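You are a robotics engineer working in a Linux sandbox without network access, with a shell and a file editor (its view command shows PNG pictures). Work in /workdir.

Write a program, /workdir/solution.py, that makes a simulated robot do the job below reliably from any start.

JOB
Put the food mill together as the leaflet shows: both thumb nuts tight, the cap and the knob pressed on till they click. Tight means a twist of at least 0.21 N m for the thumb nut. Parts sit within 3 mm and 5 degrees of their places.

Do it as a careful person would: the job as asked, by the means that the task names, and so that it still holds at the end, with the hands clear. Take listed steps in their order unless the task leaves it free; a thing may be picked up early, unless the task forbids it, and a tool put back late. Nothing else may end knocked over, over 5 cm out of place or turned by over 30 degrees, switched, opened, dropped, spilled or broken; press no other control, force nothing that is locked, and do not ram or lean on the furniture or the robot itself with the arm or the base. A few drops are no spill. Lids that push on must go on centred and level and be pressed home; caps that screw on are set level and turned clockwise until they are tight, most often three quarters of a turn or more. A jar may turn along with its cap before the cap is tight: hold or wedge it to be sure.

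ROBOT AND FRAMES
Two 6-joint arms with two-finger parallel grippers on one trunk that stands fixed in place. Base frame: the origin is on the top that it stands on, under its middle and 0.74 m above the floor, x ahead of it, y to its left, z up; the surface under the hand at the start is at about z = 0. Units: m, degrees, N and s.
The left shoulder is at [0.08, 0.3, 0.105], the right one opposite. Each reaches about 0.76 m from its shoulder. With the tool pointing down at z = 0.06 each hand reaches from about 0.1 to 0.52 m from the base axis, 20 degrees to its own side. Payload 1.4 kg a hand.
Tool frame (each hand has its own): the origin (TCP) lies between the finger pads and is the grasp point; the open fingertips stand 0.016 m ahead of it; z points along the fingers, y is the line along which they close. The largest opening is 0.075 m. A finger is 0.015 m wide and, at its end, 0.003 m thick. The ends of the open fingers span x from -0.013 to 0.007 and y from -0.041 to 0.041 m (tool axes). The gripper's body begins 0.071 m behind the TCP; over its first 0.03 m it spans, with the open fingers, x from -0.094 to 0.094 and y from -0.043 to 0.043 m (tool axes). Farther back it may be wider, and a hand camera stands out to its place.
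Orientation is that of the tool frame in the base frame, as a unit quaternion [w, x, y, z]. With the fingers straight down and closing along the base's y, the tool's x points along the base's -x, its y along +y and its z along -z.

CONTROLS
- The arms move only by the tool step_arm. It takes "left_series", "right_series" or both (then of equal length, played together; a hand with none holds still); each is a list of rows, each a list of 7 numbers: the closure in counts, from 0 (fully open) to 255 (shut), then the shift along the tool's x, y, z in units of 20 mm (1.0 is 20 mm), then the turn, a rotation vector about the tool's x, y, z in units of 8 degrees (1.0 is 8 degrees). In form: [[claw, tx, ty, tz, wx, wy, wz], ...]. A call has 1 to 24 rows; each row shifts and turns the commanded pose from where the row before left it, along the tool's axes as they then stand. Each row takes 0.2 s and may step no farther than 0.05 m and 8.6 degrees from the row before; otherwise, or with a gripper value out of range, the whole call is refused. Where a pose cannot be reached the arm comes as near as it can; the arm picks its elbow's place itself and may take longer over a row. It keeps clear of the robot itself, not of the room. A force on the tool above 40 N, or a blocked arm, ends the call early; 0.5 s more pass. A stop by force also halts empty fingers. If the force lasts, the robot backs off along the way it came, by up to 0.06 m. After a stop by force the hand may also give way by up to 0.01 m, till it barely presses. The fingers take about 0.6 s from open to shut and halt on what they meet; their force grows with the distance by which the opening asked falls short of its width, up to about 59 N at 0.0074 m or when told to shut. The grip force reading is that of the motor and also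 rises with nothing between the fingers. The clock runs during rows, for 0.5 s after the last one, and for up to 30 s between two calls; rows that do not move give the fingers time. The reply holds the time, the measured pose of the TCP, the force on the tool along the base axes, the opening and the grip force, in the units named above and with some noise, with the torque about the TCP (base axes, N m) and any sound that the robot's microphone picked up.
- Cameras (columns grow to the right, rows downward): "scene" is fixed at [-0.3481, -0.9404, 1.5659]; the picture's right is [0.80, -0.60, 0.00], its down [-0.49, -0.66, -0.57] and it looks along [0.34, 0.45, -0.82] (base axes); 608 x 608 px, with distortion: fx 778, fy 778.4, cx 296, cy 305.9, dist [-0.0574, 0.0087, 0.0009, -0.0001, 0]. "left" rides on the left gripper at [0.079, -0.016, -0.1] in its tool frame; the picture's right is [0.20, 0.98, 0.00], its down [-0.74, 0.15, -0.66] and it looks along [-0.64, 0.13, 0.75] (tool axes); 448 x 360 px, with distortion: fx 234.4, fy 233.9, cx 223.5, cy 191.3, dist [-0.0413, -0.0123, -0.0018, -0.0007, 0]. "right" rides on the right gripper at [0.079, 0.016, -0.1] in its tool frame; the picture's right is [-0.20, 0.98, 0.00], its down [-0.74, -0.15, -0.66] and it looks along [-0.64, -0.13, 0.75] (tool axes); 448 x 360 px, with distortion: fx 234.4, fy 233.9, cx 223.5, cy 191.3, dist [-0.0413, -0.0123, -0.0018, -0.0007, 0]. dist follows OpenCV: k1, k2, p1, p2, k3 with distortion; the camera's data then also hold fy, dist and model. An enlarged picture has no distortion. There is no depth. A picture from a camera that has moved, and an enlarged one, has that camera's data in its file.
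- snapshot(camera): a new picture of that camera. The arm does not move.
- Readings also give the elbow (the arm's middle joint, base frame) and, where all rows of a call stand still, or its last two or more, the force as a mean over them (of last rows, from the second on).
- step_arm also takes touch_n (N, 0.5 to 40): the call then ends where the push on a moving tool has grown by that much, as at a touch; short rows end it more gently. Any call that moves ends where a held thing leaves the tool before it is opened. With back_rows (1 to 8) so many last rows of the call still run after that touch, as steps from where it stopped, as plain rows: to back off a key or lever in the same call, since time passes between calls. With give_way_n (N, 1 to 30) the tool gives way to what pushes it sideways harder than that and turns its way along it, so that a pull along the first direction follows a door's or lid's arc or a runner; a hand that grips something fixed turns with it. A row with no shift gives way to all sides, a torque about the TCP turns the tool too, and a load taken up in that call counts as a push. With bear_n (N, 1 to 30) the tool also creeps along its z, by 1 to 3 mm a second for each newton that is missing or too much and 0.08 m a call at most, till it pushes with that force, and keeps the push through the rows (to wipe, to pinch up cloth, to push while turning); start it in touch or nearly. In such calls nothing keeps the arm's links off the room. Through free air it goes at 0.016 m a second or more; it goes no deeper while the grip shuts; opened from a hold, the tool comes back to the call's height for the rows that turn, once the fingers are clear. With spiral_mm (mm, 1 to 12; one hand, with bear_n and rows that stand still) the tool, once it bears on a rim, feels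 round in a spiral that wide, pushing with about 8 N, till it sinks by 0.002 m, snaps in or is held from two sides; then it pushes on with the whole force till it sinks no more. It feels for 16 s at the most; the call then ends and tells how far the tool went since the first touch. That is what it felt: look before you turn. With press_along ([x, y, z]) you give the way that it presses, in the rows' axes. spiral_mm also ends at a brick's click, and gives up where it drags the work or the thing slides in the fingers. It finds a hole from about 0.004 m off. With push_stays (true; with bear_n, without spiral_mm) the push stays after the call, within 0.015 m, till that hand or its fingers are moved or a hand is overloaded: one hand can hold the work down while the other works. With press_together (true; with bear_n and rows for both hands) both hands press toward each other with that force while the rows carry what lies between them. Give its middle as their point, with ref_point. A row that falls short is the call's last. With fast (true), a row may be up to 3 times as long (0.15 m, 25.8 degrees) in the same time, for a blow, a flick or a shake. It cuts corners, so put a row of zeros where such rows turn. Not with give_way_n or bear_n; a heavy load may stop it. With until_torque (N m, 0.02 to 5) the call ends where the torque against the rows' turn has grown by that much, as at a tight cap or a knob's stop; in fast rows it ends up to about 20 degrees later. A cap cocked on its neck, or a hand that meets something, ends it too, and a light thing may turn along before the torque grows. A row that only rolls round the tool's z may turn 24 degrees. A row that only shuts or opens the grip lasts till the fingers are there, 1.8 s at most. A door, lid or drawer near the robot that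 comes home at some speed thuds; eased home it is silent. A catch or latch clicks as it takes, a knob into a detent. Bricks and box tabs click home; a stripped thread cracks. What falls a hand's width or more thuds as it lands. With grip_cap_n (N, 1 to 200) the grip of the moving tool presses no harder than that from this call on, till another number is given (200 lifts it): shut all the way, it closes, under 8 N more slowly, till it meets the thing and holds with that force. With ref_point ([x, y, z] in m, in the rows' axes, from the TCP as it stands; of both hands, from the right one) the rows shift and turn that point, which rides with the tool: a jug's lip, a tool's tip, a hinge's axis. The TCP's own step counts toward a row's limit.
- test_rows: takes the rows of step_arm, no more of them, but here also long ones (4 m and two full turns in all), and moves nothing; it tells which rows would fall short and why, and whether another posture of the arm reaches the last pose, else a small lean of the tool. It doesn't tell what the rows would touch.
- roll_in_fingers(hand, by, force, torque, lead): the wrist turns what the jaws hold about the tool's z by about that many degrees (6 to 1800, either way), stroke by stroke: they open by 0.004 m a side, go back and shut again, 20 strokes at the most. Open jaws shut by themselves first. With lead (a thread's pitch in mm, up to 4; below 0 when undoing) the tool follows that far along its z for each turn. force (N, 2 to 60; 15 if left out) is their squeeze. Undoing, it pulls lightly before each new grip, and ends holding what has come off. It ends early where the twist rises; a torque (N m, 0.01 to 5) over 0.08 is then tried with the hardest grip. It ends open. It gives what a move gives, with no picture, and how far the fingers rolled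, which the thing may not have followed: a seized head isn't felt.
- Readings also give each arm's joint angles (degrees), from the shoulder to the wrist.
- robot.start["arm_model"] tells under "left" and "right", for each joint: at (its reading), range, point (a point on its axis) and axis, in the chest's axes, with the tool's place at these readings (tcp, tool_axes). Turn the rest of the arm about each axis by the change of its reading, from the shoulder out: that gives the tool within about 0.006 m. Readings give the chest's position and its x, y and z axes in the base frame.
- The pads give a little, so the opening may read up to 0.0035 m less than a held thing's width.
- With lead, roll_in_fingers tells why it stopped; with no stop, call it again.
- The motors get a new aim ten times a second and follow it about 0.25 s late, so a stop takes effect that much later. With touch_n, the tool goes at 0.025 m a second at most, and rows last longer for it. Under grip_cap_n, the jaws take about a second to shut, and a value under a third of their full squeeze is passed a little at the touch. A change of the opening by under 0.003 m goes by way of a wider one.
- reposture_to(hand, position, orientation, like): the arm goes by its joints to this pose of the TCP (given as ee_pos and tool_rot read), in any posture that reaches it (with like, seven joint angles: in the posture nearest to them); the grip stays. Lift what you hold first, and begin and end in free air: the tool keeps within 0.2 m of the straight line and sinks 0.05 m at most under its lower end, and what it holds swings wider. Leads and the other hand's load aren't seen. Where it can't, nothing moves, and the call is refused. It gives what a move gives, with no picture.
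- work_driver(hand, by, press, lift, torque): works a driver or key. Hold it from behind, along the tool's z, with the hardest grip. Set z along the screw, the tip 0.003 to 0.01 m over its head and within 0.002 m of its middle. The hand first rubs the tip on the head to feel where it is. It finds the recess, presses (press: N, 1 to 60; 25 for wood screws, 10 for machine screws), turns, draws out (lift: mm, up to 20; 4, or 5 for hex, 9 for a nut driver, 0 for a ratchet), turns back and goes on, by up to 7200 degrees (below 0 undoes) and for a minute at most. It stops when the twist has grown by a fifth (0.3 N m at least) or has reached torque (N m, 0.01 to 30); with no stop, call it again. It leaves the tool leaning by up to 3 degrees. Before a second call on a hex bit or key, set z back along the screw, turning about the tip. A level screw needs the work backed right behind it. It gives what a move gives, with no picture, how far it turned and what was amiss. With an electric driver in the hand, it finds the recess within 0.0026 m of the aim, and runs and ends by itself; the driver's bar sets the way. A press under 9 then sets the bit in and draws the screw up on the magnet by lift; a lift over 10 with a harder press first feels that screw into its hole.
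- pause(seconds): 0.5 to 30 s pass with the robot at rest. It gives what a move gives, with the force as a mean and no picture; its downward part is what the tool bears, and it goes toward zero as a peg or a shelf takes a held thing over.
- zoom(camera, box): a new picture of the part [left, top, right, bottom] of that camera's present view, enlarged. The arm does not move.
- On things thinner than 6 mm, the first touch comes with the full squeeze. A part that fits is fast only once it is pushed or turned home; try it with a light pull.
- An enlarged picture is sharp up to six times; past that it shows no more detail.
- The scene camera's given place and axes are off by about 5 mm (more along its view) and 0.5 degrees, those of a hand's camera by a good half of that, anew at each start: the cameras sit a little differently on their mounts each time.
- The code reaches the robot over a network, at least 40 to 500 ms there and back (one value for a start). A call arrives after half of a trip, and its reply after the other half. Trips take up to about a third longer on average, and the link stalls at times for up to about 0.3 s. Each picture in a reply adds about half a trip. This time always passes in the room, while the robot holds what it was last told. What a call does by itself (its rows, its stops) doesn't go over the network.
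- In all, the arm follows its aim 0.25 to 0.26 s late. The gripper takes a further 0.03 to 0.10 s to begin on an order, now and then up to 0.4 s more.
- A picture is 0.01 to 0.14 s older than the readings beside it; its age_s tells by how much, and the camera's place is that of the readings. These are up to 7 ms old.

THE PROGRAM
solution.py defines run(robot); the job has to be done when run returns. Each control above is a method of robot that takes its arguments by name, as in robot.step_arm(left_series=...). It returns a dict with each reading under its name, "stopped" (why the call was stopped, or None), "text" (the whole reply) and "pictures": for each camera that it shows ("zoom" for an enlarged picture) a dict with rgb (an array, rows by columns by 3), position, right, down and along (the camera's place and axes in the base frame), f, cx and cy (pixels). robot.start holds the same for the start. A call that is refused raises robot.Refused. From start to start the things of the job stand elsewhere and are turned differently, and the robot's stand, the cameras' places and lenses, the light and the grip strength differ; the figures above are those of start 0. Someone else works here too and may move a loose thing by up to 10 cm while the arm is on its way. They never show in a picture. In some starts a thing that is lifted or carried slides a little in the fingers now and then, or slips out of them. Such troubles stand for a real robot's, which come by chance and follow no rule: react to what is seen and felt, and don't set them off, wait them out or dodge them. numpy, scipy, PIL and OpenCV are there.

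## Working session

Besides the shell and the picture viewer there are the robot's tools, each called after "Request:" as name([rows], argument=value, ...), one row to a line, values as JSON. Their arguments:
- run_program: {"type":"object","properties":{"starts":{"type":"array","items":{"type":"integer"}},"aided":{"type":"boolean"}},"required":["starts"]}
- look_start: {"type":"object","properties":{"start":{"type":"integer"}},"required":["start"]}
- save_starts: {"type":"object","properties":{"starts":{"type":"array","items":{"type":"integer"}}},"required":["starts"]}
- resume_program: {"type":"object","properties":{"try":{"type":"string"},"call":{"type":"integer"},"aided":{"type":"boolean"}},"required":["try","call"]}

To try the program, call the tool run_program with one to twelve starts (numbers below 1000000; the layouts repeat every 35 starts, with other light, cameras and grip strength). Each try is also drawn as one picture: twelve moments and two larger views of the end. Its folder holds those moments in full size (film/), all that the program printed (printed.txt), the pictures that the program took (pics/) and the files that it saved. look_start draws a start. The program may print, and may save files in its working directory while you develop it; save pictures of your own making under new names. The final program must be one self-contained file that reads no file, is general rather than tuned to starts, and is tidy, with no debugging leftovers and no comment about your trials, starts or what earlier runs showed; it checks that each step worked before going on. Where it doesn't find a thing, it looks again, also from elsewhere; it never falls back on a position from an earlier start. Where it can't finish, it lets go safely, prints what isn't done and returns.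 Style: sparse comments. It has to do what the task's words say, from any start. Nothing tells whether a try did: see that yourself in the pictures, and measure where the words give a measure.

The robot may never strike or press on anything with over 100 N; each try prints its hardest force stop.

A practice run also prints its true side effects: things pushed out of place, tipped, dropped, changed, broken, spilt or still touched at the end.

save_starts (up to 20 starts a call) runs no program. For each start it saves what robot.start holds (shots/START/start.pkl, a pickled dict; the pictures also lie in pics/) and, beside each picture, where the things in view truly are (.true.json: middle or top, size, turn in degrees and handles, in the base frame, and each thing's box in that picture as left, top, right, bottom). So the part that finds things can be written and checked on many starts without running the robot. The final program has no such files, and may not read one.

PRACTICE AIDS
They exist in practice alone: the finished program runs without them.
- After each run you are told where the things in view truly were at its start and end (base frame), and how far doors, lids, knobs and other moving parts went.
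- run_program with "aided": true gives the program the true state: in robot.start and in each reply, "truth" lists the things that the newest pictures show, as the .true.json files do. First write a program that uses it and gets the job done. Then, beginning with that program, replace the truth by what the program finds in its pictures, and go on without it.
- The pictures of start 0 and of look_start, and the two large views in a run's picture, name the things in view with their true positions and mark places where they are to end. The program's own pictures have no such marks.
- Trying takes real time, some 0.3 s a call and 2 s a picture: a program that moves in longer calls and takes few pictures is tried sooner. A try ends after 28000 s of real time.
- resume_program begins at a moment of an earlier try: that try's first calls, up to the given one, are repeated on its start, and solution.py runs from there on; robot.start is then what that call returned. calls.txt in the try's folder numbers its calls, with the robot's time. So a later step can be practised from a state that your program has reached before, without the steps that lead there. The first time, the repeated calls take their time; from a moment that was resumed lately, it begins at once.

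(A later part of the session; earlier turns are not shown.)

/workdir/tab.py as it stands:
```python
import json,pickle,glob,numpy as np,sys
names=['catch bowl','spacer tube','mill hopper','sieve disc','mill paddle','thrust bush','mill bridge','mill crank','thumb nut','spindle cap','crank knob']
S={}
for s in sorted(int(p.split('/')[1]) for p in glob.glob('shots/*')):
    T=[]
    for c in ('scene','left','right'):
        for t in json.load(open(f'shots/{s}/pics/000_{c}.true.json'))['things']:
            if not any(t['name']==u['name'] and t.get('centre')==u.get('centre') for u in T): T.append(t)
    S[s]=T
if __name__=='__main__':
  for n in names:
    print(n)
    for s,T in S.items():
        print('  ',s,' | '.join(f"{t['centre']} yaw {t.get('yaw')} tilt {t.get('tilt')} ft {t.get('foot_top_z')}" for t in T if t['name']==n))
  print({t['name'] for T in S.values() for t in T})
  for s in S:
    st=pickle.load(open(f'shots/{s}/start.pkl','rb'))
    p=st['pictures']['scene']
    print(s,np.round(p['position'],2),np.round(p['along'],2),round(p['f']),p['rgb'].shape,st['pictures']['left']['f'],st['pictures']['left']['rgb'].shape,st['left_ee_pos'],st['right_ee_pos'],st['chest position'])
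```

View /tmp/c.png

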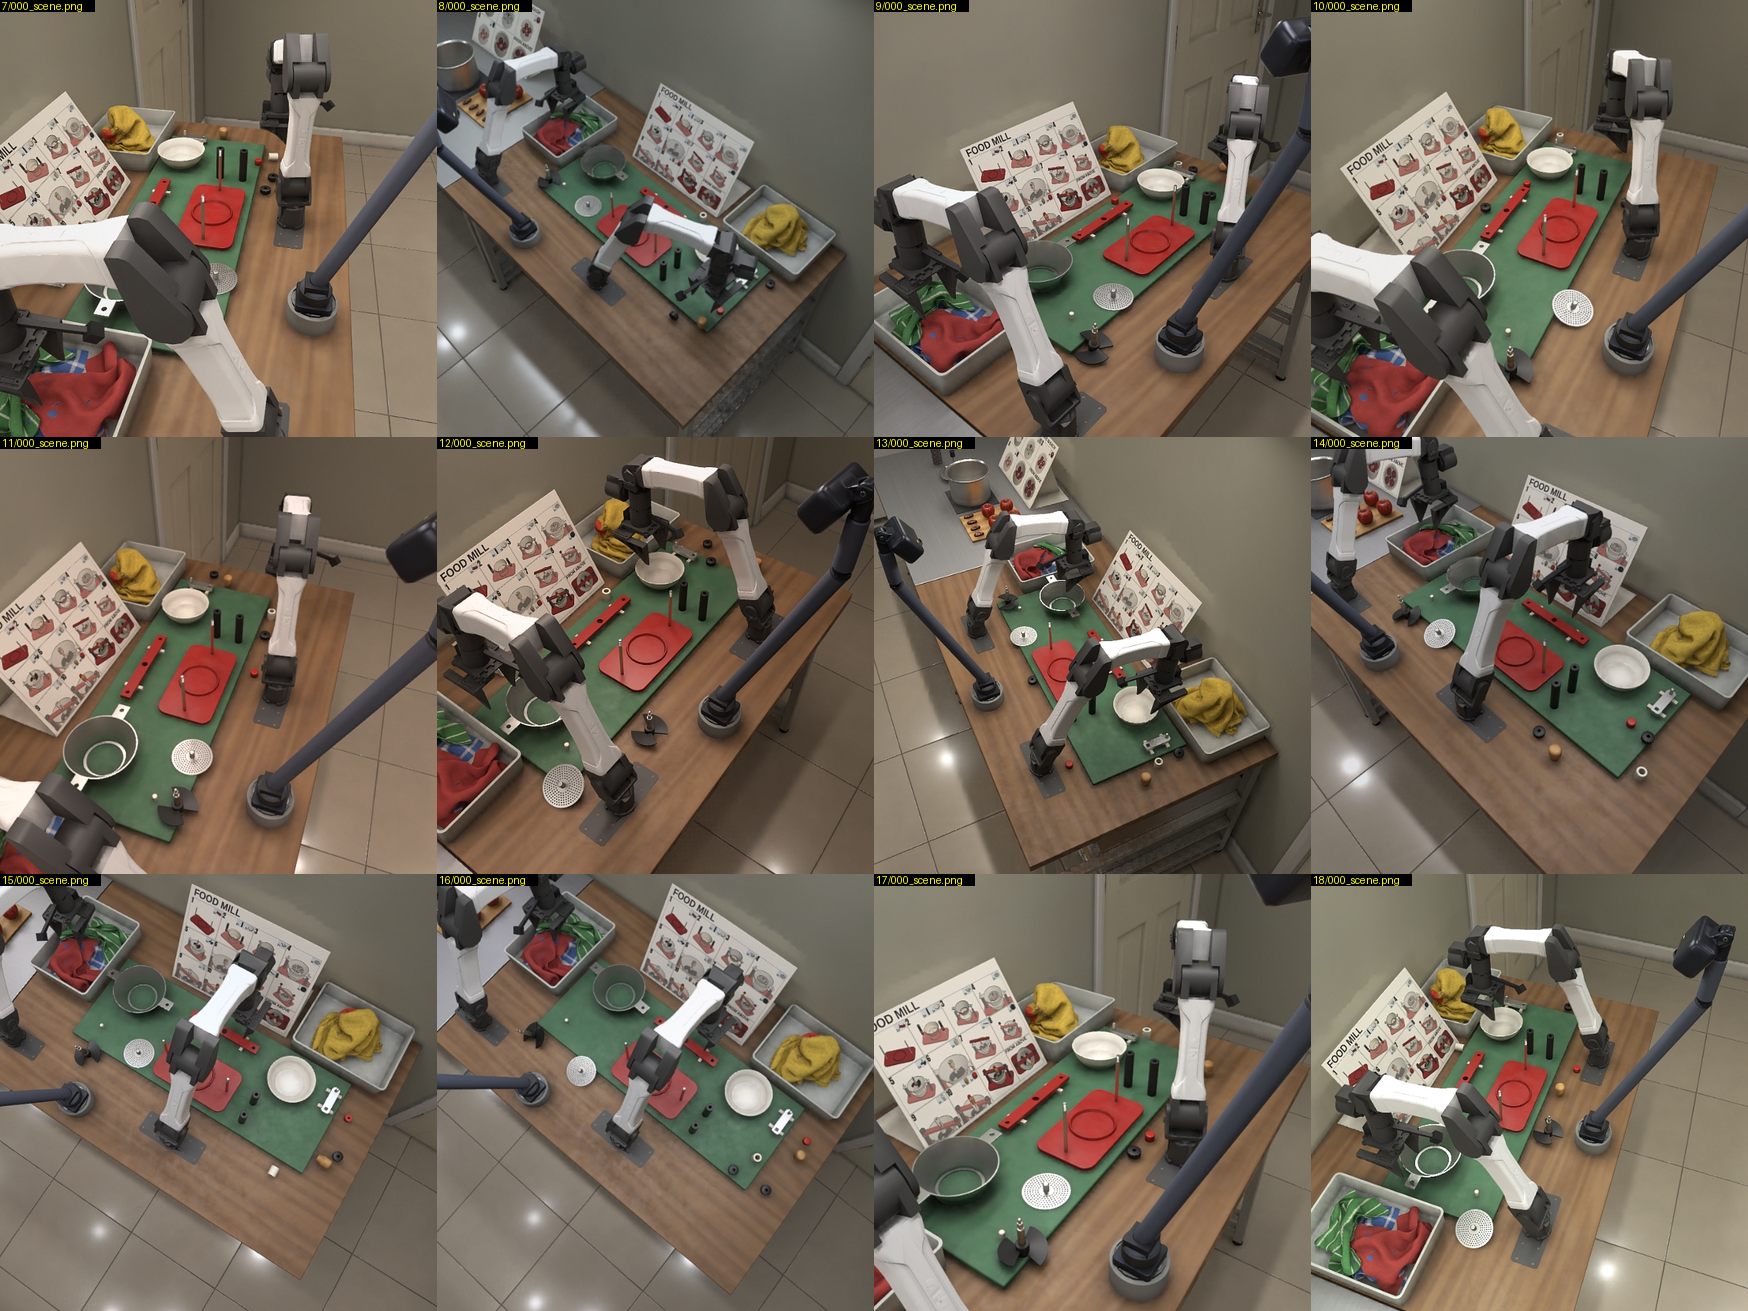

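Request:
run_program(starts=[0])

```text
start 0: the program ran to its end; ended at 46 s after 51 calls; force stops 0; side effects: none; picture: runs/003_start0/film.png
truly, at the start (base frame, m): catch bowl middle [0.392, -0.307, 0.039], turned -90.0 degrees; spacer tube middle [0.272, -0.247, 0.064], turned -90.0 degrees; spacer tube middle [0.207, -0.247, 0.064], turned -90.0 degrees; mill hopper middle [0.38, 0.223, 0.046], turned -90.0 degrees; sieve disc middle [0.232, 0.143, 0.028], turned -90.0 degrees; mill paddle middle [0.107, 0.132, 0.043], turned 144.0 degrees; thrust bush middle [0.169, -0.505, 0.014], turned 32.0 degrees; mill bridge middle [0.412, -0.062, 0.031], turned -90.0 degrees; mill crank middle [0.393, -0.437, 0.042], turned 0.0 degrees; thumb nut middle [0.125, -0.198, 0.009], turned 27.0 degrees; thumb nut middle [0.145, -0.371, 0.009], turned -134.0 degrees; spindle cap middle [0.143, -0.288, 0.009], turned 28.0 degrees; crank knob middle [0.246, -0.511, 0.021], turned 105.0 degrees; red napkin middle [0.353, 0.462, 0.035]; linen basket middle [0.427, 0.473, 0.033], turned 0.0 degrees; blue tea towel middle [0.407, 0.494, 0.019]
truly, at the end (base frame, m): catch bowl middle [0.392, -0.307, 0.039], turned -90.0 degrees; spacer tube middle [0.272, -0.247, 0.064], turned -90.0 degrees; spacer tube middle [0.207, -0.247, 0.064], turned -90.0 degrees; mill hopper middle [0.38, 0.223, 0.046], turned -90.0 degrees; sieve disc middle [0.232, 0.143, 0.028], turned -90.0 degrees; mill paddle middle [0.107, 0.132, 0.043], turned 144.0 degrees; thrust bush middle [0.169, -0.505, 0.014], turned 32.0 degrees; mill bridge middle [0.412, -0.062, 0.031], turned -90.0 degrees; mill crank middle [0.393, -0.437, 0.042], turned 0.0 degrees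; thumb nut middle [0.125, -0.198, 0.009], turned 27.0 degrees; thumb nut middle [0.145, -0.371, 0.009], turned -134.0 degrees; spindle cap middle [0.143, -0.288, 0.009], turned 28.0 degrees; crank knob middle [0.246, -0.511, 0.021], turned 105.0 degrees; red napkin middle [0.353, 0.462, 0.035]; linen basket middle [0.427, 0.473, 0.033], turned 0.0 degrees; blue tea towel middle [0.407, 0.494, 0.019]
 'text', 'taken', 'pictures']) {'position': array([ 0.3211, -0.2793,  0.2506]), 'right': array([0.2072, 0.9783, 0.0073]), 'down': array([ 0.7429, -0.1623,  0.6494]), 'along': array([ 0.6365, -0.1291, -0.7604]), 'f': 234.4, 'cx': 223.5, 'cy': 191.3, 'fy': 233.9, 'dist': array([-0.0413, -0.0123, -0.0018, -0.0007,  0.    ]), 'model': 'radial', 'age_s': 0.029} 44.49904227256775
0.86 times; it has an f, cx and cy of its own
dict_keys(['stopped', 'text', '0.86 times; it has an f, cx and cy of its own', 'pictures']) {'position': array([ 0.3211, -0.2793,  0.2506]), 'right': array([0.2072, 0.9783, 0.0074]), 'down': array([ 0.7429, -0.1623,  0.6494]), 'along': array([ 0.6366, -0.1291, -0.7604]), 'f': 201.0, 'cx': 221.9, 'cy': 191.3, 'age_s': 0.028, 'rgb': (358, 448, 3)} 45.448026180267334
3.56 times; it has an f, cx and cy of its own
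dict_keys(['stopped', 'text', '3.56 times; it has an f, cx and cy of its own', 'pictures']) {'position': array([ 0.3211, -0.2793,  0.2506]), 'right': array([0.2072, 0.9783, 0.0074]), 'down': array([ 0.7428, -0.1623,  0.6495]), 'along': array([ 0.6366, -0.1291, -0.7604]), 'f': 833.9, 'cx': 236.3, 'cy': 291.3, 'age_s': 0.025, 'rgb': (358, 448, 3)} 46.434513568878174
2.22 times; it has an f, cx and cy of its own
dict_keys(['stopped', 'text', '2.22 times; it has an f, cx and cy of its own', 'pictures']) {'position': array([ 0.3211, -0.2793,  0.2506]), 'right': array([0.2072, 0.9783, 0.0074]), 'down': array([ 0.7428, -0.1623,  0.6495]), 'along': array([ 0.6366, -0.1291, -0.7604]), 'f': 519.6, 'cx': 231.7, 'cy': 249.1, 'age_s': 0.044, 'rgb': (358, 448, 3)} 47.55260944366455
every row is in reach dict_keys(['stopped', 'text', 'every row is in reach', 'pictures'])
time_s: 46.3
left_ee_pos: [0.3978, 0.2943, 0.1155]
left_tool_rot: [-0.004, -0.001, 1.0, -0.007]
left_ft_force: [-0.2, 0.8, 0.6]
left_mean force: [-0.01, -0.07, 0.01]
left_moment: [-0.03, -0.01, -0.03]
left_gripper_width: 0.0751
left_grasp_force: 0.1
left_joint angles: [0.5, 25.0, 0.0, 76.3, 79.2, 89.2, 0.6]
left_elbow: [0.1907, 0.3002, 0.3455]
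right_ee_pos: [0.3985, -0.2956, 0.1498]
right_tool_rot: [-0.004, 0.003, 1.0, 0.004]
right_ft_force: [-2.2, 1.5, -2.3]
right_mean force: [-2.55, 0.13, -1.33]
right_moment: [-0.01, -0.05, 0.01]
right_gripper_width: 0.0001
right_grasp_force: 45.5
right_joint angles: [0.4, 26.2, 0.0, 66.6, 87.5, 89.5, 0.7]
right_elbow: [0.1968, -0.2982, 0.3414]
chest position: [-0.0001, 0.0001, 0.1051]
chest axes: [[1.0, 0.0, 0.0], [0.0, 1.0, 0.0], [0.0, 0.0, 1.0]]
```

```bash
cd /workdir; head -c 12000 runs/003_start0/printed.txt | cut -c1-260 | head -75; ls runs/003_start0/pics | head -20; ls runs/003_start0/pics | wc -l
```

```text
['Refused', '_answer', '_n', 'start']
0.0 [0.3987, -0.2956, 0.1208] [-0.01, 0.001, 1.0, 0.004] [-0.2, 0.6, 0.0] [0.0, -0.02, 0.03] 0.0751 0.0 [0.4, 26.1, 0.0, 73.6, 81.5, 89.5, 0.5] None ['scene', 'right', 'left'] 0.0
time_s: 1.1
left_ee_pos: [0.3978, 0.2942, 0.1155]
left_tool_rot: [-0.004, -0.001, 1.0, -0.007]
left_ft_force: [0.4, -0.6, -0.3]
left_moment: [0.02, 0.02, -0.04]
left_gripper_width: 0.0751
left_grasp_force: 0.0
left_joint angles: [0.5, 25.0, 0.0, 76.2, 79.2, 89.2, 0.6]
left_elbow: [0.1907, 0.3002, 0.3455]
right_ee_pos: [0.3981, -0.2956, 0.1475]
right_tool_rot: [-0.004, 0.001, 1.0, 0.005]
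right_ft_force: [-1.8, 0.2, -1.5]
right_moment: [0.02, -0.01, -0.03]
right_gripper_width: 0.0751
right_grasp_force: 0.0
right_joint angles: [0.4, 26.1, 0.0, 67.3, 87.1, 89.5, 0.5]
right_elbow: [0.195, -0.3007, 0.3405]
right hand out of reach, approached as far as the arm can: row 2 (row 2: joint 4 at its end (1 is at the shoulder); short by 0.012 m and 0.0 degrees)
right joints allow a turn about the tool's z of: [120.0, -120.0]
chest position: [-0.0001, 0.0001, 0.1051]
chest axes: [[1.0, 0.0, 0.0], [0.0, 1.0, 0.0], [0.0, 0.0, 1.0]]
dict_keys(['stopped', 'text', 'time_s', 'left_ee_pos', 'left_tool_rot', 'left_ft_force', 'left_moment', 'left_gripper_width', 'left_grasp_force', 'left_joint angles', 'left_elbow', 'right_ee_pos', 'right_tool_rot', 'right_ft_force', 'right_moment', 'right_grip
1.1 [0.3981, -0.2956, 0.1475] [-0.004, 0.001, 1.0, 0.005] [-1.8, 0.2, -1.5] [0.02, -0.01, -0.03] 0.0751 0.0 [0.4, 26.1, 0.0, 67.3, 87.1, 89.5, 0.5] None [] 1.3
2.2 [0.3983, -0.2958, 0.1475] [-0.004, 0.001, 1.0, 0.005] [-2.8, 0.6, -1.0] [0.01, -0.05, 0.0] 0.0751 0.1 [0.4, 26.1, 0.0, 67.3, 87.1, 89.5, 0.5] None [] 2.7
3.3 [0.3984, -0.2958, 0.1476] [-0.004, 0.001, 1.0, 0.005] [-2.8, 0.3, -1.3] [0.0, -0.07, -0.01] 0.0751 0.1 [0.4, 26.1, 0.0, 67.3, 87.1, 89.5, 0.5] None [] 3.5
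4.4 [0.3984, -0.2959, 0.1476] [-0.004, 0.001, 1.0, 0.005] [-2.3, -0.3, -1.4] [0.03, -0.05, -0.01] 0.0751 0.0 [0.4, 26.1, 0.0, 67.3, 87.1, 89.5, 0.5] None [] 4.3
5.3 [0.3985, -0.2954, 0.1476] [-0.004, 0.001, 1.0, 0.005] [-2.3, 0.4, -0.9] [-0.01, -0.06, -0.02] 0.0751 0.1 [0.5, 26.1, 0.0, 67.3, 87.0, 89.5, 0.5] None [] 5.0
6.2 [0.3984, -0.2946, 0.1476] [-0.004, 0.0, 1.0, 0.005] [-1.0, 0.2, -0.7] [0.02, -0.02, 0.01] 0.0751 0.1 [0.6, 26.1, 0.0, 67.2, 87.0, 89.5, 0.6] None [] 6.8
7.1 [0.3986, -0.2943, 0.1478] [-0.004, -0.001, 1.0, 0.004] [-2.1, 0.4, -1.0] [-0.01, -0.01, -0.01] 0.0751 0.1 [0.6, 26.1, 0.0, 67.2, 87.1, 89.5, 0.6] None [] 7.7
8.1 [0.3986, -0.2933, 0.1481] [-0.004, -0.001, 1.0, 0.004] [-2.3, -0.6, -1.2] [0.0, -0.03, 0.02] 0.0751 0.1 [0.8, 26.1, 0.0, 67.1, 87.2, 89.5, 0.7] None [] 8.9
9.0 [0.3986, -0.2933, 0.1481] [-0.004, -0.001, 1.0, 0.004] [-1.8, -1.0, -1.1] [0.03, -0.06, -0.02] 0.0751 0.1 [0.8, 26.1, 0.0, 67.1, 87.1, 89.5, 0.7] None [] 9.8
9.9 [0.399, -0.2926, 0.1482] [-0.003, -0.002, 1.0, 0.004] [-1.8, -0.2, -0.4] [-0.02, -0.02, 0.05] 0.0751 0.1 [0.9, 26.1, 0.0, 67.1, 87.1, 89.5, 0.7] None [] 10.6
10.8 [0.399, -0.2925, 0.1483] [-0.003, -0.002, 1.0, 0.004] [-2.2, -0.1, -1.3] [-0.05, -0.05, 0.03] 0.0751 0.1 [0.9, 26.1, 0.0, 67.1, 87.1, 89.5, 0.7] None [] 11.3
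11.7 [0.399, -0.2929, 0.1483] [-0.003, -0.001, 1.0, 0.004] [-1.3, -0.1, -1.2] [-0.01, -0.01, 0.01] 0.0751 0.1 [0.9, 26.1, 0.0, 67.1, 87.1, 89.5, 0.7] None [] 12.8
12.6 [0.3992, -0.2934, 0.1482] [-0.003, -0.001, 1.0, 0.004] [-0.9, -0.3, -0.1] [0.0, -0.03, -0.01] 0.0751 0.0 [0.8, 26.1, 0.0, 67.0, 87.1, 89.5, 0.7] None [] 13.5
13.5 [0.399, -0.294, 0.1484] [-0.003, 0.0, 1.0, 0.004] [-2.1, -0.4, -1.6] [0.01, -0.05, 0.01] 0.0751 0.1 [0.7, 26.1, 0.0, 67.0, 87.1, 89.5, 0.7] None [] 14.2
14.4 [0.399, -0.2942, 0.1484] [-0.003, 0.001, 1.0, 0.004] [-1.6, 0.3, -1.2] [0.0, -0.04, -0.02] 0.0751 0.1 [0.6, 26.1, 0.0, 67.0, 87.1, 89.5, 0.7] None [] 14.9
15.4 [0.3991, -0.2947, 0.1482] [-0.003, 0.001, 1.0, 0.004] [0.4, 0.0, 0.6] [-0.01, -0.04, 0.01] 0.0751 0.0 [0.6, 26.1, 0.0, 67.0, 87.1, 89.5, 0.7] None [] 15.6
16.3 [0.3993, -0.295, 0.1481] [-0.002, 0.001, 1.0, 0.004] [-1.3, 0.8, 0.3] [0.0, -0.01, -0.01] 0.0751 0.1 [0.5, 26.1, 0.0, 67.0, 87.1, 89.5, 0.7] None [] 16.3
17.2 [0.3995, -0.2949, 0.1479] [-0.002, 0.001, 1.0, 0.004] [-0.7, -0.1, 0.6] [-0.01, -0.04, -0.02] 0.0751 0.0 [0.5, 26.2, 0.0, 67.0, 87.0, 89.5, 0.7] None [] 17.8
18.1 [0.3996, -0.295, 0.1479] [-0.002, 0.001, 1.0, 0.004] [-0.5, 0.0, 0.6] [-0.02, 0.02, 0.05] 0.0751 0.0 [0.5, 26.1, 0.0, 67.1, 87.0, 89.5, 0.7] None [] 18.7
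19.0 [0.3994, -0.295, 0.1479] [-0.002, 0.001, 1.0, 0.004] [0.1, -0.5, 1.3] [0.0, 0.01, -0.02] 0.0751 0.0 [0.5, 26.2, 0.0, 67.1, 87.0, 89.5, 0.7] None [] 19.4
19.9 [0.3984, -0.2951, 0.1469] [-0.004, 0.002, 1.0, 0.004] [1.8, -0.6, 1.4] [-0.01, 0.05, -0.03] 0.0751 0.1 [0.5, 26.1, 0.0, 67.4, 86.9, 89.5, 0.7] None [] 20.1
20.9 [0.3978, -0.2949, 0.1457] [-0.006, 0.002, 1.0, 0.004] [0.3, 0.4, 1.5] [0.05, 0.06, -0.02] 0.0751 0.0 [0.5, 26.1, 0.0, 67.7, 86.8, 89.5, 0.7] None [] 21.2
21.8 [0.3976, -0.295, 0.1457] [-0.007, 0.002, 1.0, 0.004] [-0.5, 0.1, 1.1] [-0.03, 0.01, -0.01] 0.0751 0.1 [0.5, 26.1, 0.0, 67.7, 86.9, 89.5, 0.7] None [] 22.2
22.7 [0.3975, -0.295, 0.1457] [-0.007, 0.002, 1.0, 0.004] [0.3, 1.0, 0.7] [-0.01, 0.01, 0.01] 0.0751 0.0 [0.5, 26.1, 0.0, 67.7, 86.9, 89.5, 0.7] None [] 23.7
23.6 [0.3974, -0.295, 0.1458] [-0.007, 0.002, 1.0, 0.004] [-0.5, -0.2, -1.1] [-0.02, -0.02, -0.02] 0.0751 0.1 [0.5, 26.2, 0.0, 67.7, 86.9, 89.5, 0.7] None [] 24.4
24.5 [0.3973, -0.2951, 0.1459] [-0.007, 0.002, 1.0, 0.004] [-0.9, -0.5, -0.8] [-0.01, 0.0, -0.03] 0.0751 0.1 [0.5, 26.2, 0.0, 67.7, 87.0, 89.5, 0.7] None [] 25.3
25.4 [0.3974, -0.2951, 0.1466] [-0.007, 0.002, 1.0, 0.004] [-2.3, 0.1, -0.7] [0.02, 0.0, -0.02] 0.0751 0.1 [0.5, 26.2, 0.0, 67.5, 87.1, 89.5, 0.7] None [] 26.2
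26.4 [0.3983, -0.2951, 0.1475] [-0.004, 0.002, 1.0, 0.004] [-2.1, 0.7, -2.1] [0.0, -0.06, -0.01] 0.0751 0.0 [0.5, 26.2, 0.0, 67.2, 87.1, 89.5, 0.7] None [] 27.0
27.3 [0.3984, -0.2952, 0.1476] [-0.004, 0.002, 1.0, 0.004] [-2.2, 0.4, -1.4] [0.01, -0.03, -0.03] 0.0751 0.1 [0.5, 26.2, 0.0, 67.2, 87.1, 89.5, 0.7] None [] 27.7
28.2 [0.3985, -0.2953, 0.1476] [-0.004, 0.002, 1.0, 0.004] [0.3, 0.2, -0.3] [-0.02, -0.03, 0.0] 0.0751 0.1 [0.4, 26.1, 0.0, 67.3, 87.1, 89.5, 0.6] None [] 29.1
29.1 [0.3985, -0.2953, 0.1477] [-0.004, 0.002, 1.0, 0.004] [3.6, 0.3, 0.0] [0.0, 0.01, 0.01] 0.0751 0.1 [0.4, 26.1, 0.0, 67.3, 87.0, 89.5, 0.6] None [] 29.9
30.0 [0.3973, -0.2952, 0.1461] [-0.007, 0.002, 1.0, 0.005] [2.2, 0.6, 1.0] [0.0, 0.02, 0.0] 0.0751 0.1 [0.5, 26.1, 0.0, 67.7, 87.0, 89.5, 0.7] None [] 30.7
30.9 [0.3963, -0.2953, 0.1453] [-0.009, 0.002, 1.0, 0.004] [3.0, 0.9, 1.7] [-0.03, -0.03, 0.02] 0.0751 0.1 [0.4, 26.1, 0.0, 67.9, 87.0, 89.5, 0.6] None [] 31.4
31.9 [0.3946, -0.2951, 0.1452] [-0.011, 0.002, 1.0, 0.004] [4.5, 0.4, 1.1] [0.01, -0.01, -0.04] 0.0751 0.1 [0.5, 25.9, 0.0, 68.3, 87.1, 89.5, 0.7] None [] 32.3
32.8 [0.3949, -0.2956, 0.145] [-0.011, 0.002, 1.0, 0.004] [1.5, -0.3, 1.0] [-0.03, 0.03, -0.03] 0.0751 0.1 [0.4, 26.0, 0.0, 68.3, 87.0, 89.5, 0.6] None [] 33.2
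33.7 [0.3949, -0.2956, 0.145] [-0.011, 0.002, 1.0, 0.004] [0.6, 0.2, -0.1] [0.0, 0.01, 0.0] 0.0751 0.0 [0.4, 26.0, 0.0, 68.3, 87.1, 89.5, 0.6] None [] 34.6
34.6 [0.395, -0.2955, 0.1452] [-0.011, 0.002, 1.0, 0.004] [-0.9, 0.1, -1.4] [-0.03, -0.04, -0.01] 0.0751 0.0 [0.4, 26.0, 0.0, 68.2, 87.1, 89.5, 0.6] None [] 35.3
35.6 [0.3952, -0.2955, 0.1451] [-0.011, 0.002, 1.0, 0.004] [-0.7, 1.2, -2.0] [0.02, 0.03, -0.01] 0.0751 0.0 [0.4, 26.0, 0.0, 68.2, 87.1, 89.5, 0.6] None [] 36.2
36.5 [0.3972, -0.2956, 0.1474] [-0.006, 0.002, 1.0, 0.004] [-2.5, -0.9, -1.4] [-0.01, -0.04, -0.01] 0.0751 0.0 [0.4, 26.0, 0.0, 67.5, 87.2, 89.5, 0.6] None [] 37.0
37.4 [0.398, -0.2955, 0.148] [-0.005, 0.002, 1.0, 0.004] [-2.2, 0.3, -1.1] [0.02, -0.04, -0.04] 0.0751 0.1 [0.4, 26.0, 0.0, 67.3, 87.1, 89.5, 0.6] None [] 37.8
38.5 [0.3982, -0.2955, 0.1481] [-0.004, 0.002, 1.0, 0.004] [-1.9, 0.6, -1.3] [-0.02, -0.02, -0.05] 0.0601 0.1 [0.4, 26.0, 0.0, 67.3, 87.1, 89.5, 0.7] None [] 38.8
39.7 [0.3987, -0.2955, 0.1487] [-0.003, 0.003, 1.0, 0.005] [-3.4, 0.4, -1.3] [-0.01, -0.02, -0.02] 0.0459 0.1 [0.4, 26.1, 0.0, 67.1, 87.2, 89.4, 0.6] None [] 40.5
40.8 [0.3983, -0.2955, 0.1495] [-0.004, 0.002, 1.0, 0.004] [-2.5, -0.3, -2.1] [-0.01, -0.05, 0.0] 0.0306 0.0 [0.4, 26.1, 0.0, 66.8, 87.4, 89.5, 0.7] None [] 41.3
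41.9 [0.3984, -0.2958, 0.1495] [-0.003, 0.003, 1.0, 0.004] [-1.7, 0.0, -0.7] [-0.01, -0.06, 0.0] 0.016 0.1 [0.4, 26.1, 0.0, 66.8, 87.4, 89.5, 0.7] None [] 42.2
43.0 [0.3984, -0.2956, 0.1497] [-0.004, 0.002, 1.0, 0.004] [-3.3, 0.3, -1.0] [0.0, -0.01, -0.02] 0.0001 45.3 [0.4, 26.2, 0.0, 66.7, 87.5, 89.5, 0.7] None [] 43.2
taken
dict_keys(['stopped', 'text', 'taken', 'pictures']) {'position': array([ 0.3211, -0.2793,  0.2506]), 'right': array([0.2072, 0.9783, 0.0073]), 'down': array([ 0.7429, -0.1623,  0.6494]), 'along': array([ 0.6365, -0.1291, -0.7604]), 'f': 234.4, 'cx': 223.5, 'cy
0.86 times; it has an f, cx and cy of its own
dict_keys(['stopped', 'text', '0.86 times; it has an f, cx and cy of its own', 'pictures']) {'position': array([ 0.3211, -0.2793,  0.2506]), 'right': array([0.2072, 0.9783, 0.0074]), 'down': array([ 0.7429, -0.1623,  0.6494]), 'along': array([ 0.6366, -0.1291,
3.56 times; it has an f, cx and cy of its own
dict_keys(['stopped', 'text', '3.56 times; it has an f, cx and cy of its own', 'pictures']) {'position': array([ 0.3211, -0.2793,  0.2506]), 'right': array([0.2072, 0.9783, 0.0074]), 'down': array([ 0.7428, -0.1623,  0.6495]), 'along': array([ 0.6366, -0.1291,
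000_left.json
000_left.png
000_right.json
000_right.png
000_scene.json
000_scene.png
053_right.json
053_right.png
054_zoom.json
054_zoom.png
055_zoom.json
055_zoom.png
057_zoom.json
057_zoom.png
14
```

```bash
cd /workdir; cat > t1.py <<'E'
import pickle,numpy as np,json,glob
from scipy.spatial.transform import Rotation as Rot
np.set_printoptions(precision=4,suppress=True,linewidth=150)
for s in (0,1,7,8,11):
  st=pickle.load(open(f'shots/{s}/start.pkl','rb'))
  for h in ('left','right'):
    m=st['arm_model'][h]
    P=np.array(m['point']);A=np.array(m['axis']);tcp=np.array(m['tcp']);R=np.array(m['tool_axes']).T
    q=np.array(m['at']); tgt=np.array([0,0,0,90,90,90,0.])
    for j in (6,5,4,3,1,0):
        r=Rot.from_rotvec(A[j]/np.linalg.norm(A[j])*np.radians(tgt[j]-q[j])).as_matrix()
        for k in range(j+1,7):
            P[k]=P[j]+r@(P[k]-P[j]);A[k]=r@A[k]
        tcp=P[j]+r@(tcp-P[j]);R=r@R
    if s<2: print(s,h);print(np.c_[P,A]);print(R)
    print(tcp)
    w,x,y,z=st[h+'_tool_rot'];Rt=Rot.from_quat([x,y,z,w]).as_matrix();p=st['pictures'][h]
    print(' cam',Rt.T@(p['position']-np.array(st[h+'_ee_pos'])),Rt.T@p['right'],Rt.T@p['down'],Rt.T@p['along'],p['f'],p['cx'],p['cy'],p['dist'])
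import tab
for s,T in tab.S.items():
    if s in(0,1,4,13,7):
        print(s,[(t['name'],t['centre'],t.get('size'),t.get('yaw'),t.get('tilt'),t.get('foot_top_z')) for t in T if t['name'] in('mill leaflet','shirt basket','linen basket')])
for s,T in tab.S.items():
    print(s,[(t['name'],t['centre'],t.get('size'),t.get('top_z')) for t in T if t['name'] in('mill leaflet','yellow t-shirt')])
E
python3 t1.py
```

```text
0 left
[[ 0.06    0.3    -0.0409  0.      0.     -1.    ]
 [ 0.08    0.3     0.     -0.      1.      0.    ]
 [ 0.08    0.3     0.      0.      0.      0.    ]
 [ 0.08    0.2999  0.264  -0.      1.     -0.    ]
 [ 0.325   0.3     0.324  -0.      1.     -0.    ]
 [ 0.3645  0.3     0.2501  1.      0.      0.0001]
 [ 0.325   0.3     0.2147 -0.0001 -0.0001  1.    ]]
[[-1.     -0.0001  0.0001]
 [-0.      1.      0.0001]
 [-0.0001  0.     -1.    ]]
[0.281  0.3    0.0837]
 cam [ 0.0783 -0.0172 -0.1005] [ 0.2025  0.9793 -0.0007] [-0.7396  0.1524 -0.6556] [-0.6419  0.1332  0.7551] 234.4 223.5 191.3 [-0.0413 -0.0123 -0.0018 -0.0007  0.    ]
0 right
[[ 0.06   -0.3    -0.0409  0.      0.      1.    ]
 [ 0.08   -0.3     0.      0.      1.      0.    ]
 [ 0.08   -0.3     0.      0.      0.      0.    ]
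 [ 0.08   -0.3     0.264   0.      1.      0.    ]
 [ 0.325  -0.3     0.324   0.      1.     -0.    ]
 [ 0.3645 -0.3     0.25   -1.      0.      0.0001]
 [ 0.325  -0.3     0.2147 -0.0001  0.     -1.0001]]
[[-1.      0.     -0.0001]
 [-0.      1.      0.    ]
 [ 0.0001 -0.0001 -1.0001]]
[ 0.2809 -0.3     0.0837]
 cam [ 0.0782  0.0169 -0.1002] [-0.203   0.9792 -0.0004] [-0.7396 -0.1536 -0.6553] [-0.6417 -0.1326  0.7554] 234.4 223.5 191.3 [-0.0413 -0.0123 -0.0018 -0.0007  0.    ]
1 left
[[ 0.06    0.3    -0.0409  0.      0.     -1.    ]
 [ 0.08    0.3     0.      0.      1.      0.    ]
 [ 0.08    0.3     0.      0.      0.      0.    ]
 [ 0.08    0.3     0.264   0.      1.     -0.    ]
 [ 0.3249  0.2999  0.324   0.      1.      0.    ]
 [ 0.3644  0.2999  0.2501  1.     -0.     -0.    ]
 [ 0.325   0.3     0.2147  0.      0.0001  1.    ]]
[[-1.      0.0001 -0.    ]
 [ 0.0001  1.     -0.0001]
 [-0.     -0.0001 -1.    ]]
[0.281  0.3    0.0838]
 cam [ 0.0789 -0.0152 -0.101 ] [ 0.201   0.9796 -0.0005] [-0.7397  0.1514 -0.6558] [-0.6423  0.1322  0.755 ] 234.4 223.5 191.3 [-0.0413 -0.0123 -0.0018 -0.0007  0.    ]
1 right
[[ 0.06   -0.3    -0.0409  0.      0.      1.    ]
 [ 0.08   -0.3     0.     -0.0001  1.      0.    ]
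 [ 0.08   -0.3     0.      0.      0.      0.    ]
 [ 0.08   -0.3     0.264  -0.0001  1.     -0.    ]
 [ 0.325  -0.2999  0.324  -0.0001  1.     -0.    ]
 [ 0.3645 -0.3     0.2501 -1.     -0.0001  0.0001]
 [ 0.325  -0.3     0.2147 -0.0001 -0.     -1.    ]]
[[-1.     -0.     -0.0001]
 [ 0.      1.0001 -0.    ]
 [ 0.0001  0.     -1.    ]]
[ 0.281  -0.3     0.0837]
 cam [ 0.0794  0.016  -0.1001] [-0.2037  0.9791 -0.0011] [-0.7386 -0.1544 -0.6562] [-0.6426 -0.1328  0.7546] 234.4 223.5 191.3 [-0.0413 -0.0123 -0.0018 -0.0007  0.    ]
[0.281  0.2999 0.0838]
 cam [ 0.0797 -0.0167 -0.1005] [ 0.2025  0.9793 -0.0008] [-0.7391  0.1522 -0.6563] [-0.6425  0.1335  0.7546] 234.4 223.5 191.3 [-0.0413 -0.0123 -0.0018 -0.0007  0.    ]
[ 0.281  -0.3     0.0838]
 cam [ 0.0782  0.0152 -0.1003] [-0.2023  0.9793 -0.0012] [-0.7391 -0.1533 -0.6558] [-0.6425 -0.1318  0.7549] 234.4 223.5 191.3 [-0.0413 -0.0123 -0.0018 -0.0007  0.    ]
[0.281  0.3    0.0837]
 cam [ 0.0778 -0.0169 -0.1005] [0.2027 0.9793 0.0004] [-0.7391  0.1534 -0.656 ] [-0.6424  0.1326  0.7548] 234.4 223.5 191.3 [-0.0413 -0.0123 -0.0018 -0.0007  0.    ]
[ 0.2809 -0.3     0.0837]
 cam [ 0.0784  0.0168 -0.1002] [-0.2032  0.9792 -0.0007] [-0.7386 -0.1537 -0.6564] [-0.6428 -0.133   0.7544] 234.4 223.5 191.3 [-0.0413 -0.0123 -0.0018 -0.0007  0.    ]
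[0.281  0.3    0.0837]
 cam [ 0.0796 -0.0161 -0.1006] [0.202  0.9794 0.0001] [-0.7377  0.1523 -0.6577] [-0.6443  0.1329  0.7532] 234.4 223.5 191.3 [-0.0413 -0.0123 -0.0018 -0.0007  0.    ]
[ 0.281  -0.2999  0.0838]
 cam [ 0.0788  0.0157 -0.1   ] [-0.2032  0.9792  0.0002] [-0.7389 -0.1533 -0.6562] [-0.6424 -0.1335  0.7546] 234.4 223.5 191.3 [-0.0413 -0.0123 -0.0018 -0.0007  0.    ]
0 [('linen basket', [0.427, 0.473, 0.033], [0.3, 0.224, 0.065], 0.0, 0, [0.0, 0.065])]
1 [('shirt basket', [0.599, -0.3, 0.033], [0.3, 0.224, 0.065], -90.0, 0, [0.0, 0.065]), ('mill leaflet', [0.597, 0.124, 0.133], [0.42, 0.193, 0.265], -91.0, 0, [0.0, 0.265])]
4 [('linen basket', [0.427, 0.273, 0.033], [0.3, 0.224, 0.065], 0.0, 0, [0.0, 0.065])]
7 [('linen basket', [0.427, 0.273, 0.033], [0.3, 0.224, 0.065], 0.0, 0, [0.0, 0.065])]
13 [('shirt basket', [0.599, -0.35, 0.033], [0.3, 0.224, 0.065], -90.0, 0, [0.0, 0.065]), ('linen basket', [0.427, 0.523, 0.033], [0.3, 0.224, 0.065], 0.0, 0, [0.0, 0.065])]
0 []
1 [('yellow t-shirt', [0.608, -0.29, 0.039], None, 0.132), ('mill leaflet', [0.597, 0.124, 0.133], [0.42, 0.193, 0.265], None)]
2 [('yellow t-shirt', [0.608, -0.29, 0.039], None, 0.132)]
3 []
4 []
5 []
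6 []
7 []
8 []
9 []
10 []
11 []
12 []
13 [('yellow t-shirt', [0.608, -0.34, 0.039], None, 0.132)]
14 []
15 []
16 []
17 []
18 []
19 []
```

```bash
mkdir -p /workdir/dev; cd /workdir; cat > dev/kin.py <<'E'
import numpy as np
from scipy.spatial.transform import Rotation as Rot
D=np.pi/180
SIDE={'left':1.0,'right':-1.0}
LO=np.array([-148,-88,2,-88,-88,-118.])*D
HI=np.array([148,118,175,88,88,118.])*D
FLIP=np.diag([-1.,1,-1])
def rx(a): c,s=np.cos(a),np.sin(a); return np.array([[1,0,0],[0,c,-s],[0,s,c]])
def ry(a): c,s=np.cos(a),np.sin(a); return np.array([[c,0,s],[0,1,0],[-s,0,c]])
def rz(a): c,s=np.cos(a),np.sin(a); return np.array([[c,-s,0],[s,c,0],[0,0,1]])
def rv(v): return Rot.from_rotvec(v).as_matrix()
def lg(R): return Rot.from_matrix(R).as_rotvec()
def T_(R=None,p=None):
    T=np.eye(4)
    if R is not None: T[:3,:3]=R
    if p is not None: T[:3,3]=p
    return T
def inv(T): return T_(T[:3,:3].T,-T[:3,:3].T@T[:3,3])
def unit(v): v=np.asarray(v,float); return v/np.linalg.norm(v)
def q_of(h,j):
    s=-SIDE[h]; return np.array([s*j[0],j[1],j[3],j[4],s*(j[5]-90),s*j[6]])*D
def j_of(h,q):
    s=-SIDE[h]; q=np.asarray(q)/D; return [s*q[0],q[1],0,q[2],q[3],s*q[4]+90,s*q[5]]
def chain(h,q):
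    p=np.array([0.06,0.3*SIDE[h],0.105]); P=[p]; A=[np.array([0,0,1.])]
    R=rz(q[0]); p=p+R@[0.02,0,0]; P.append(p); A.append(R[:,1])
    R=R@ry(q[1]); p=p+R@[0,0,0.264]; P.append(p); A.append(R[:,1])
    R=R@ry(q[2]-np.pi/2); p=p+R@[0.245,0,0.06]; P.append(p); A.append(R[:,1])
    R=R@ry(q[3]-np.pi/2); p=p+R@[0,0,-0.074]; P.append(p); A.append(-R[:,0])
    R=R@rx(-q[4]); P.append(p); A.append(-R[:,2])
    R=R@rz(-q[5]); p=p+R@[-0.044,0,-0.1663]
    return T_(R@FLIP,p),np.array(P),np.array(A)
def fk(h,q): return chain(h,q)[0]
def ik(h,T):
    R=T[:3,:3]; W=T[:3,3]-R@[0.044,0,0.1663]-[0.06,0.3*SIDE[h],0.105]
    a1=np.arctan2(W[1],W[0]); M=rz(-a1)@R@FLIP
    a5=np.arcsin(np.clip(M[1,2],-1,1)); pit=np.arctan2(M[0,2],M[2,2]); a6=np.arctan2(-M[1,0],M[1,1])
    u=np.hypot(W[0],W[1])-0.02+0.074*np.sin(pit); v=W[2]+0.074*np.cos(pit)
    L=np.hypot(0.245,0.06); c=(u*u+v*v-0.264**2-L*L)/(2*0.264*L)
    if abs(c)>1: return None
    e=np.arccos(c); a2=np.arctan2(u,v)-np.arctan2(L*np.sin(e),0.264+L*np.cos(e)); a3=e+np.arctan2(0.06,0.245)
    return np.array([a1,a2,a3,pit+np.pi-a2-a3,a5,a6])
def margin(q): return -1 if q is None else min((q-LO).min(),(HI-q).min())
def pose_of(r,h):
    w,x,y,z=r[h+'_tool_rot']; return T_(Rot.from_quat([x,y,z,w]).as_matrix(),r[h+'_ee_pos'])
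def quat(R): x,y,z,w=Rot.from_matrix(R).as_quat(); return [w,x,y,z]
def cam_of(p):
    R=np.c_[p['right'],p['down'],p['along']]; u,_,v=np.linalg.svd(R); return T_(u@v,p['position'])
def tool(h,p,tilt=0,roll=0,side=0):
    az=np.arctan2(p[1]-0.3*SIDE[h],p[0]-0.06)
    return T_(rz(az)@ry(-tilt*D)@rx(-side*D)@rz(-roll*D)@FLIP,p)
E
cat > t1.py <<'E'
import sys; sys.path.insert(0,'dev')
from kin import *
import pickle
np.set_printoptions(precision=4,suppress=True,linewidth=150)
for s in (0,7,8,11):
  st=pickle.load(open(f'shots/{s}/start.pkl','rb'))
  for h in SIDE:
    q=q_of(h,st['arm_model'][h]['at']);T=pose_of(st,h)
    print(fk(h,q)[:3,3]-T[:3,3],lg(fk(h,q)[:3,:3]@T[:3,:3].T)/D,(ik(h,T)-q)/D,q/D)
for k in range(3):
    q=np.random.uniform(LO,HI)*0.5+[0,0,.6,0,0,0];print((ik('left',fk('left',q))-q))
print('min tilt needed: rows z, cols r')
for roll in (0,90):
 print('roll',roll,'   ',np.arange(0.06,0.66,0.04))
 for z in np.arange(0.02,0.34,0.02):
  row=[]
  for r in np.arange(0.06,0.66,0.04):
    t=[t for t in range(0,100,2) if margin(ik('right',tool('right',[0.06+r,-0.3,z],t,roll)))>2*D]
    row.append(t[0] if t else -1)
  print(round(z,2),row)
E
python3 t1.py
```

```text
[-0.0002 -0.0002 -0.0001] [-0.0034  0.0292 -0.0214] [ 0.0386  0.0285 -0.0801  0.0228 -0.0038  0.0172] [-0.5  25.01 76.25 79.22  0.81 -0.59]
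[-0.     -0.     -0.0001] [ 0.0217  0.0382 -0.0005] [ 0.0126 -0.0283  0.014  -0.0238  0.0217  0.0125] [ 0.43 26.07 73.62 81.49 -0.49  0.54]
[-0.0001  0.     -0.0003] [ 0.021   0.0333 -0.0408] [ 0.0086  0.0032 -0.0774  0.0405  0.0211 -0.032 ] [-0.54 25.   77.61 78.22  0.56 -0.61]
[-0.      0.      0.0001] [0.0635 0.0344 0.026 ] [-0.0119 -0.0523  0.0785 -0.0951 -0.0218  0.0137] [-78.95   1.5  106.21  73.01   0.36 -78.63]
[ 0.0001 -0.     -0.0001] [-0.0131  0.0423  0.0272] [-0.0057 -0.0708  0.0605 -0.0317 -0.0136  0.0214] [-0.51 25.09 76.16 79.13  0.59 -0.65]
[ 0.0001  0.     -0.    ] [0.0764 0.0206 0.0328] [-0.0063 -0.0729  0.0903 -0.0944  0.0176  0.0264] [-62.15  21.92  80.17  77.69   0.4  -61.84]
[ 0.0001  0.     -0.    ] [ 0.039  -0.0829 -0.0434] [ 0.0151  0.0626 -0.0762  0.0957  0.0398 -0.0282] [-0.54 25.03 77.83 77.28  0.65 -0.61]
[ 0.      0.0001 -0.0004] [ 0.0075  0.0467 -0.0206] [-0.0225 -0.0038 -0.0942  0.0813 -0.0437 -0.0436] [-78.55  17.74  85.81  77.21   0.24 -77.84]
[-0. -0.  0. -0. -0. -0.]
[-3.1416  0.6384  0.1427  4.3606  1.0561  3.1416]
[ 0.  0.  0. -0.  0.  0.]
min tilt needed: rows z, cols r
roll 0     [0.06 0.1  0.14 0.18 0.22 0.26 0.3  0.34 0.38 0.42 0.46 0.5  0.54 0.58 0.62 0.66]
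0.02 [0, 0, 0, 0, 0, 0, 0, 0, 0, 0, 0, 8, 18, 28, 36, 46]
0.04 [0, 0, 0, 0, 0, 0, 0, 0, 0, 0, 2, 10, 20, 28, 38, 46]
0.06 [0, 0, 0, 0, 0, 0, 0, 0, 0, 0, 4, 12, 22, 30, 38, 48]
0.08 [0, 0, 0, 0, 0, 0, 0, 0, 0, 0, 6, 14, 24, 32, 40, 50]
0.1 [0, 0, 0, 0, 0, 0, 0, 0, 0, 4, 10, 16, 26, 34, 42, 52]
0.12 [8, 0, 0, 0, 0, 0, 0, 0, 0, 6, 12, 20, 28, 36, 44, 54]
0.14 [24, 0, 0, 0, 0, 0, 0, 0, 4, 10, 14, 22, 30, 38, 46, 56]
0.16 [34, 12, 2, 0, 0, 0, 0, 4, 8, 12, 18, 24, 32, 40, 48, 58]
0.18 [-1, 20, 10, 6, 4, 4, 6, 8, 12, 16, 20, 28, 36, 44, 52, 60]
0.2 [-1, 28, 16, 12, 8, 8, 10, 12, 14, 18, 24, 30, 38, 46, 54, 62]
0.22 [-1, 32, 24, 18, 14, 14, 14, 16, 18, 22, 28, 34, 42, 48, 56, 64]
0.24 [-1, 38, 28, 22, 20, 18, 18, 20, 22, 26, 30, 36, 44, 52, 58, 68]
0.26 [-1, 42, 34, 28, 24, 22, 22, 24, 26, 30, 34, 40, 48, 54, 62, 70]
0.28 [-1, 46, 38, 32, 28, 28, 26, 28, 30, 32, 38, 44, 50, 58, 64, 72]
0.3 [-1, 50, 42, 38, 34, 32, 30, 32, 34, 36, 42, 48, 54, 60, 68, 76]
0.32 [-1, -1, 46, 42, 38, 36, 36, 36, 38, 40, 46, 52, 58, 64, 70, 78]
roll 90     [0.06 0.1  0.14 0.18 0.22 0.26 0.3  0.34 0.38 0.42 0.46 0.5  0.54 0.58 0.62 0.66]
0.02 [0, 0, 0, 0, 0, 0, 0, 0, 0, 0, 0, 0, 8, 18, 26, 36]
0.04 [0, 0, 0, 0, 0, 0, 0, 0, 0, 0, 0, 2, 10, 18, 28, 38]
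0.06 [0, 0, 0, 0, 0, 0, 0, 0, 0, 0, 0, 4, 12, 20, 30, 38]
0.08 [0, 0, 0, 0, 0, 0, 0, 0, 0, 0, 0, 6, 14, 22, 30, 40]
0.1 [-1, 0, 0, 0, 0, 0, 0, 0, 0, 0, 2, 8, 16, 24, 32, 42]
0.12 [-1, 2, 0, 0, 0, 0, 0, 0, 0, 0, 6, 10, 18, 26, 34, 44]
0.14 [-1, 16, 0, 0, 0, 0, 0, 0, 0, 4, 8, 14, 20, 28, 36, 46]
0.16 [-1, -1, 8, 2, 0, 0, 0, 0, 4, 6, 10, 16, 22, 30, 38, 48]
0.18 [-1, -1, 16, 8, 4, 4, 4, 4, 6, 10, 14, 18, 26, 34, 42, 50]
0.2 [-1, -1, 22, 14, 10, 8, 8, 8, 10, 14, 16, 22, 28, 36, 44, 52]
0.22 [-1, -1, 30, 20, 14, 12, 12, 12, 14, 16, 20, 24, 30, 38, 46, 54]
0.24 [-1, -1, -1, 24, 20, 16, 16, 16, 18, 20, 24, 28, 34, 42, 50, 58]
0.26 [-1, -1, -1, 30, 24, 20, 20, 20, 20, 24, 26, 30, 38, 44, 52, 60]
0.28 [-1, -1, -1, 34, 28, 26, 24, 24, 24, 26, 30, 34, 40, 48, 54, 64]
0.3 [-1, -1, -1, 38, 32, 30, 28, 28, 28, 30, 32, 38, 44, 50, 58, 66]
0.32 [-1, -1, -1, 42, 36, 32, 32, 30, 32, 34, 36, 42, 48, 54, 62, 70]
```

```bash
cd /workdir; cat > dev/ex.py <<'E'
import sys; sys.path.insert(0,'/workdir/dev')
from kin import *
import pickle,time,os
CAM={h:T_(np.c_[[0.203*SIDE[h],0.9792,0],[-0.739,0.153*SIDE[h],-0.656],[-0.6425,0.133*SIDE[h],0.7546]],[0.079,-0.016*SIDE[h],-0.1]) for h in SIDE}
class Ex:
    def __init__(s,robot): s.r=robot; s.last=robot.start; s.log=[]; s.t0=time.time()
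    def rec(s,r,h,tag):
        d={k:v for k,v in r.items() if k not in('pictures','text','truth')}; d['tag']=tag; d['hand']=h
        d['read']={k:v for k,v in s.last.items() if k not in('pictures','text','truth','arm_model')}
        d['pic']=[{k:v for k,v in p.items() if k!='rgb'} for p in r['pictures'].values()][0]
        s.log.append(d)
    def rep(s,h,T,tag=''):
        q=ik(h,T)
        try: s.last=s.r.reposture_to(hand=h,position=list(map(float,T[:3,3])),orientation=list(map(float,quat(T[:3,:3]))),like=list(map(float,j_of(h,q))))
        except s.r.Refused as e: print('refused',e); return False
        M=pose_of(s.last,h); s.cmd=T
        print(tag,s.last['time_s'],round(time.time()-s.t0,1),'err',np.round((M[:3,3]-T[:3,3])*1000,1),np.round(lg(M[:3,:3]@T[:3,:3].T)/D,1),np.round((q_of(h,s.last[h+'_joint angles'])-q)/D,1),s.last[h+'_ft_force'],s.last['stopped'])
        return True
    def rows(s,h,T,claw=0,step=0.03,**kw):
        M=pose_of(s.last,h); d=inv(M)@T; w=lg(d[:3,:3]); n=int(max(np.ceil(np.linalg.norm(d[:3,3])/step),np.ceil(np.linalg.norm(w)/(8*D)),1))
        rows=[[claw,*map(float,rv(-w*k/n)@d[:3,3]/n/0.02),*map(float,w/n/(8*D))] for k in range(n)]
        s.last=s.r.step_arm(**{h+'_series':rows},**kw); return s.last
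    def snap(s,h,tag=''): r=s.r.snapshot(camera=h); s.rec(r,h,tag); return r['pictures'][h]
    def zoom(s,h,box,tag=''): r=s.r.zoom(camera=h,box=[int(b) for b in box]); s.rec(r,h,tag); return r['pictures']['zoom']
    def zoom_at(s,h,P,rad,tag=''):
        C=pose_of(s.last,h)@CAM[h]; c=(inv(C)@[*P,1])[:3]; u=223.5+234.4*c[0]/c[2]; v=191.3+234*c[1]/c[2]; w=max(234*rad/c[2],30)
        u=np.clip(u,1.25*w,448-1.25*w); v=np.clip(v,w,360-w)
        return s.zoom(h,[u-1.25*w,v-w,u+1.25*w,v+w],tag)
    def save(s): pickle.dump(s.log,open('log.pkl','wb'))
def view(h,P,dist,tilt,roll,side=0,px=(224,100)):
    ray=unit([(px[0]-223.5)/234,(px[1]-191.3)/234,1]); off=(CAM[h]@[*(ray*dist),1])[:3]; p=np.array(P,float)
    for k in range(6): R=tool(h,p,tilt,roll,side)[:3,:3]; p=0.5*p+0.5*(P-R@off)
    return T_(R,P-R@off)
E
cat > solution.py <<'E'
import sys; sys.path.insert(0,'/workdir/dev')
from ex import *
def run(robot):
    print(os.getcwd(),os.cpu_count())
    e=Ex(robot); h='right'
    y0=[t for t in robot.start['truth'] if t['name']=='mill bridge'][0]['centre'][1]
    M=pose_of(e.last,h); p=M[:3,3]
    e.rows(h,T_(M[:3,:3],p+[0,0,0.02]))
    e.rows(h,tool(h,p+[-0.01,0,0.11],18))
    rng=np.random.default_rng(1); n=0
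    while n<22:
        T=view(h,np.array([0.28,y0,0.03]),rng.uniform(0.27,0.4),rng.uniform(0,30),rng.uniform(-90,90),rng.uniform(-20,20),(rng.uniform(170,280),rng.uniform(70,110)))
        if margin(ik(h,T))<3*D or T[2,3]<0.21 or T[0,3]>0.42 or T[0,3]<0.16: continue
        if e.rep(h,T,n): e.snap(h,'cal'); n+=1
    e.save()
E
```

```text
(no output)
```

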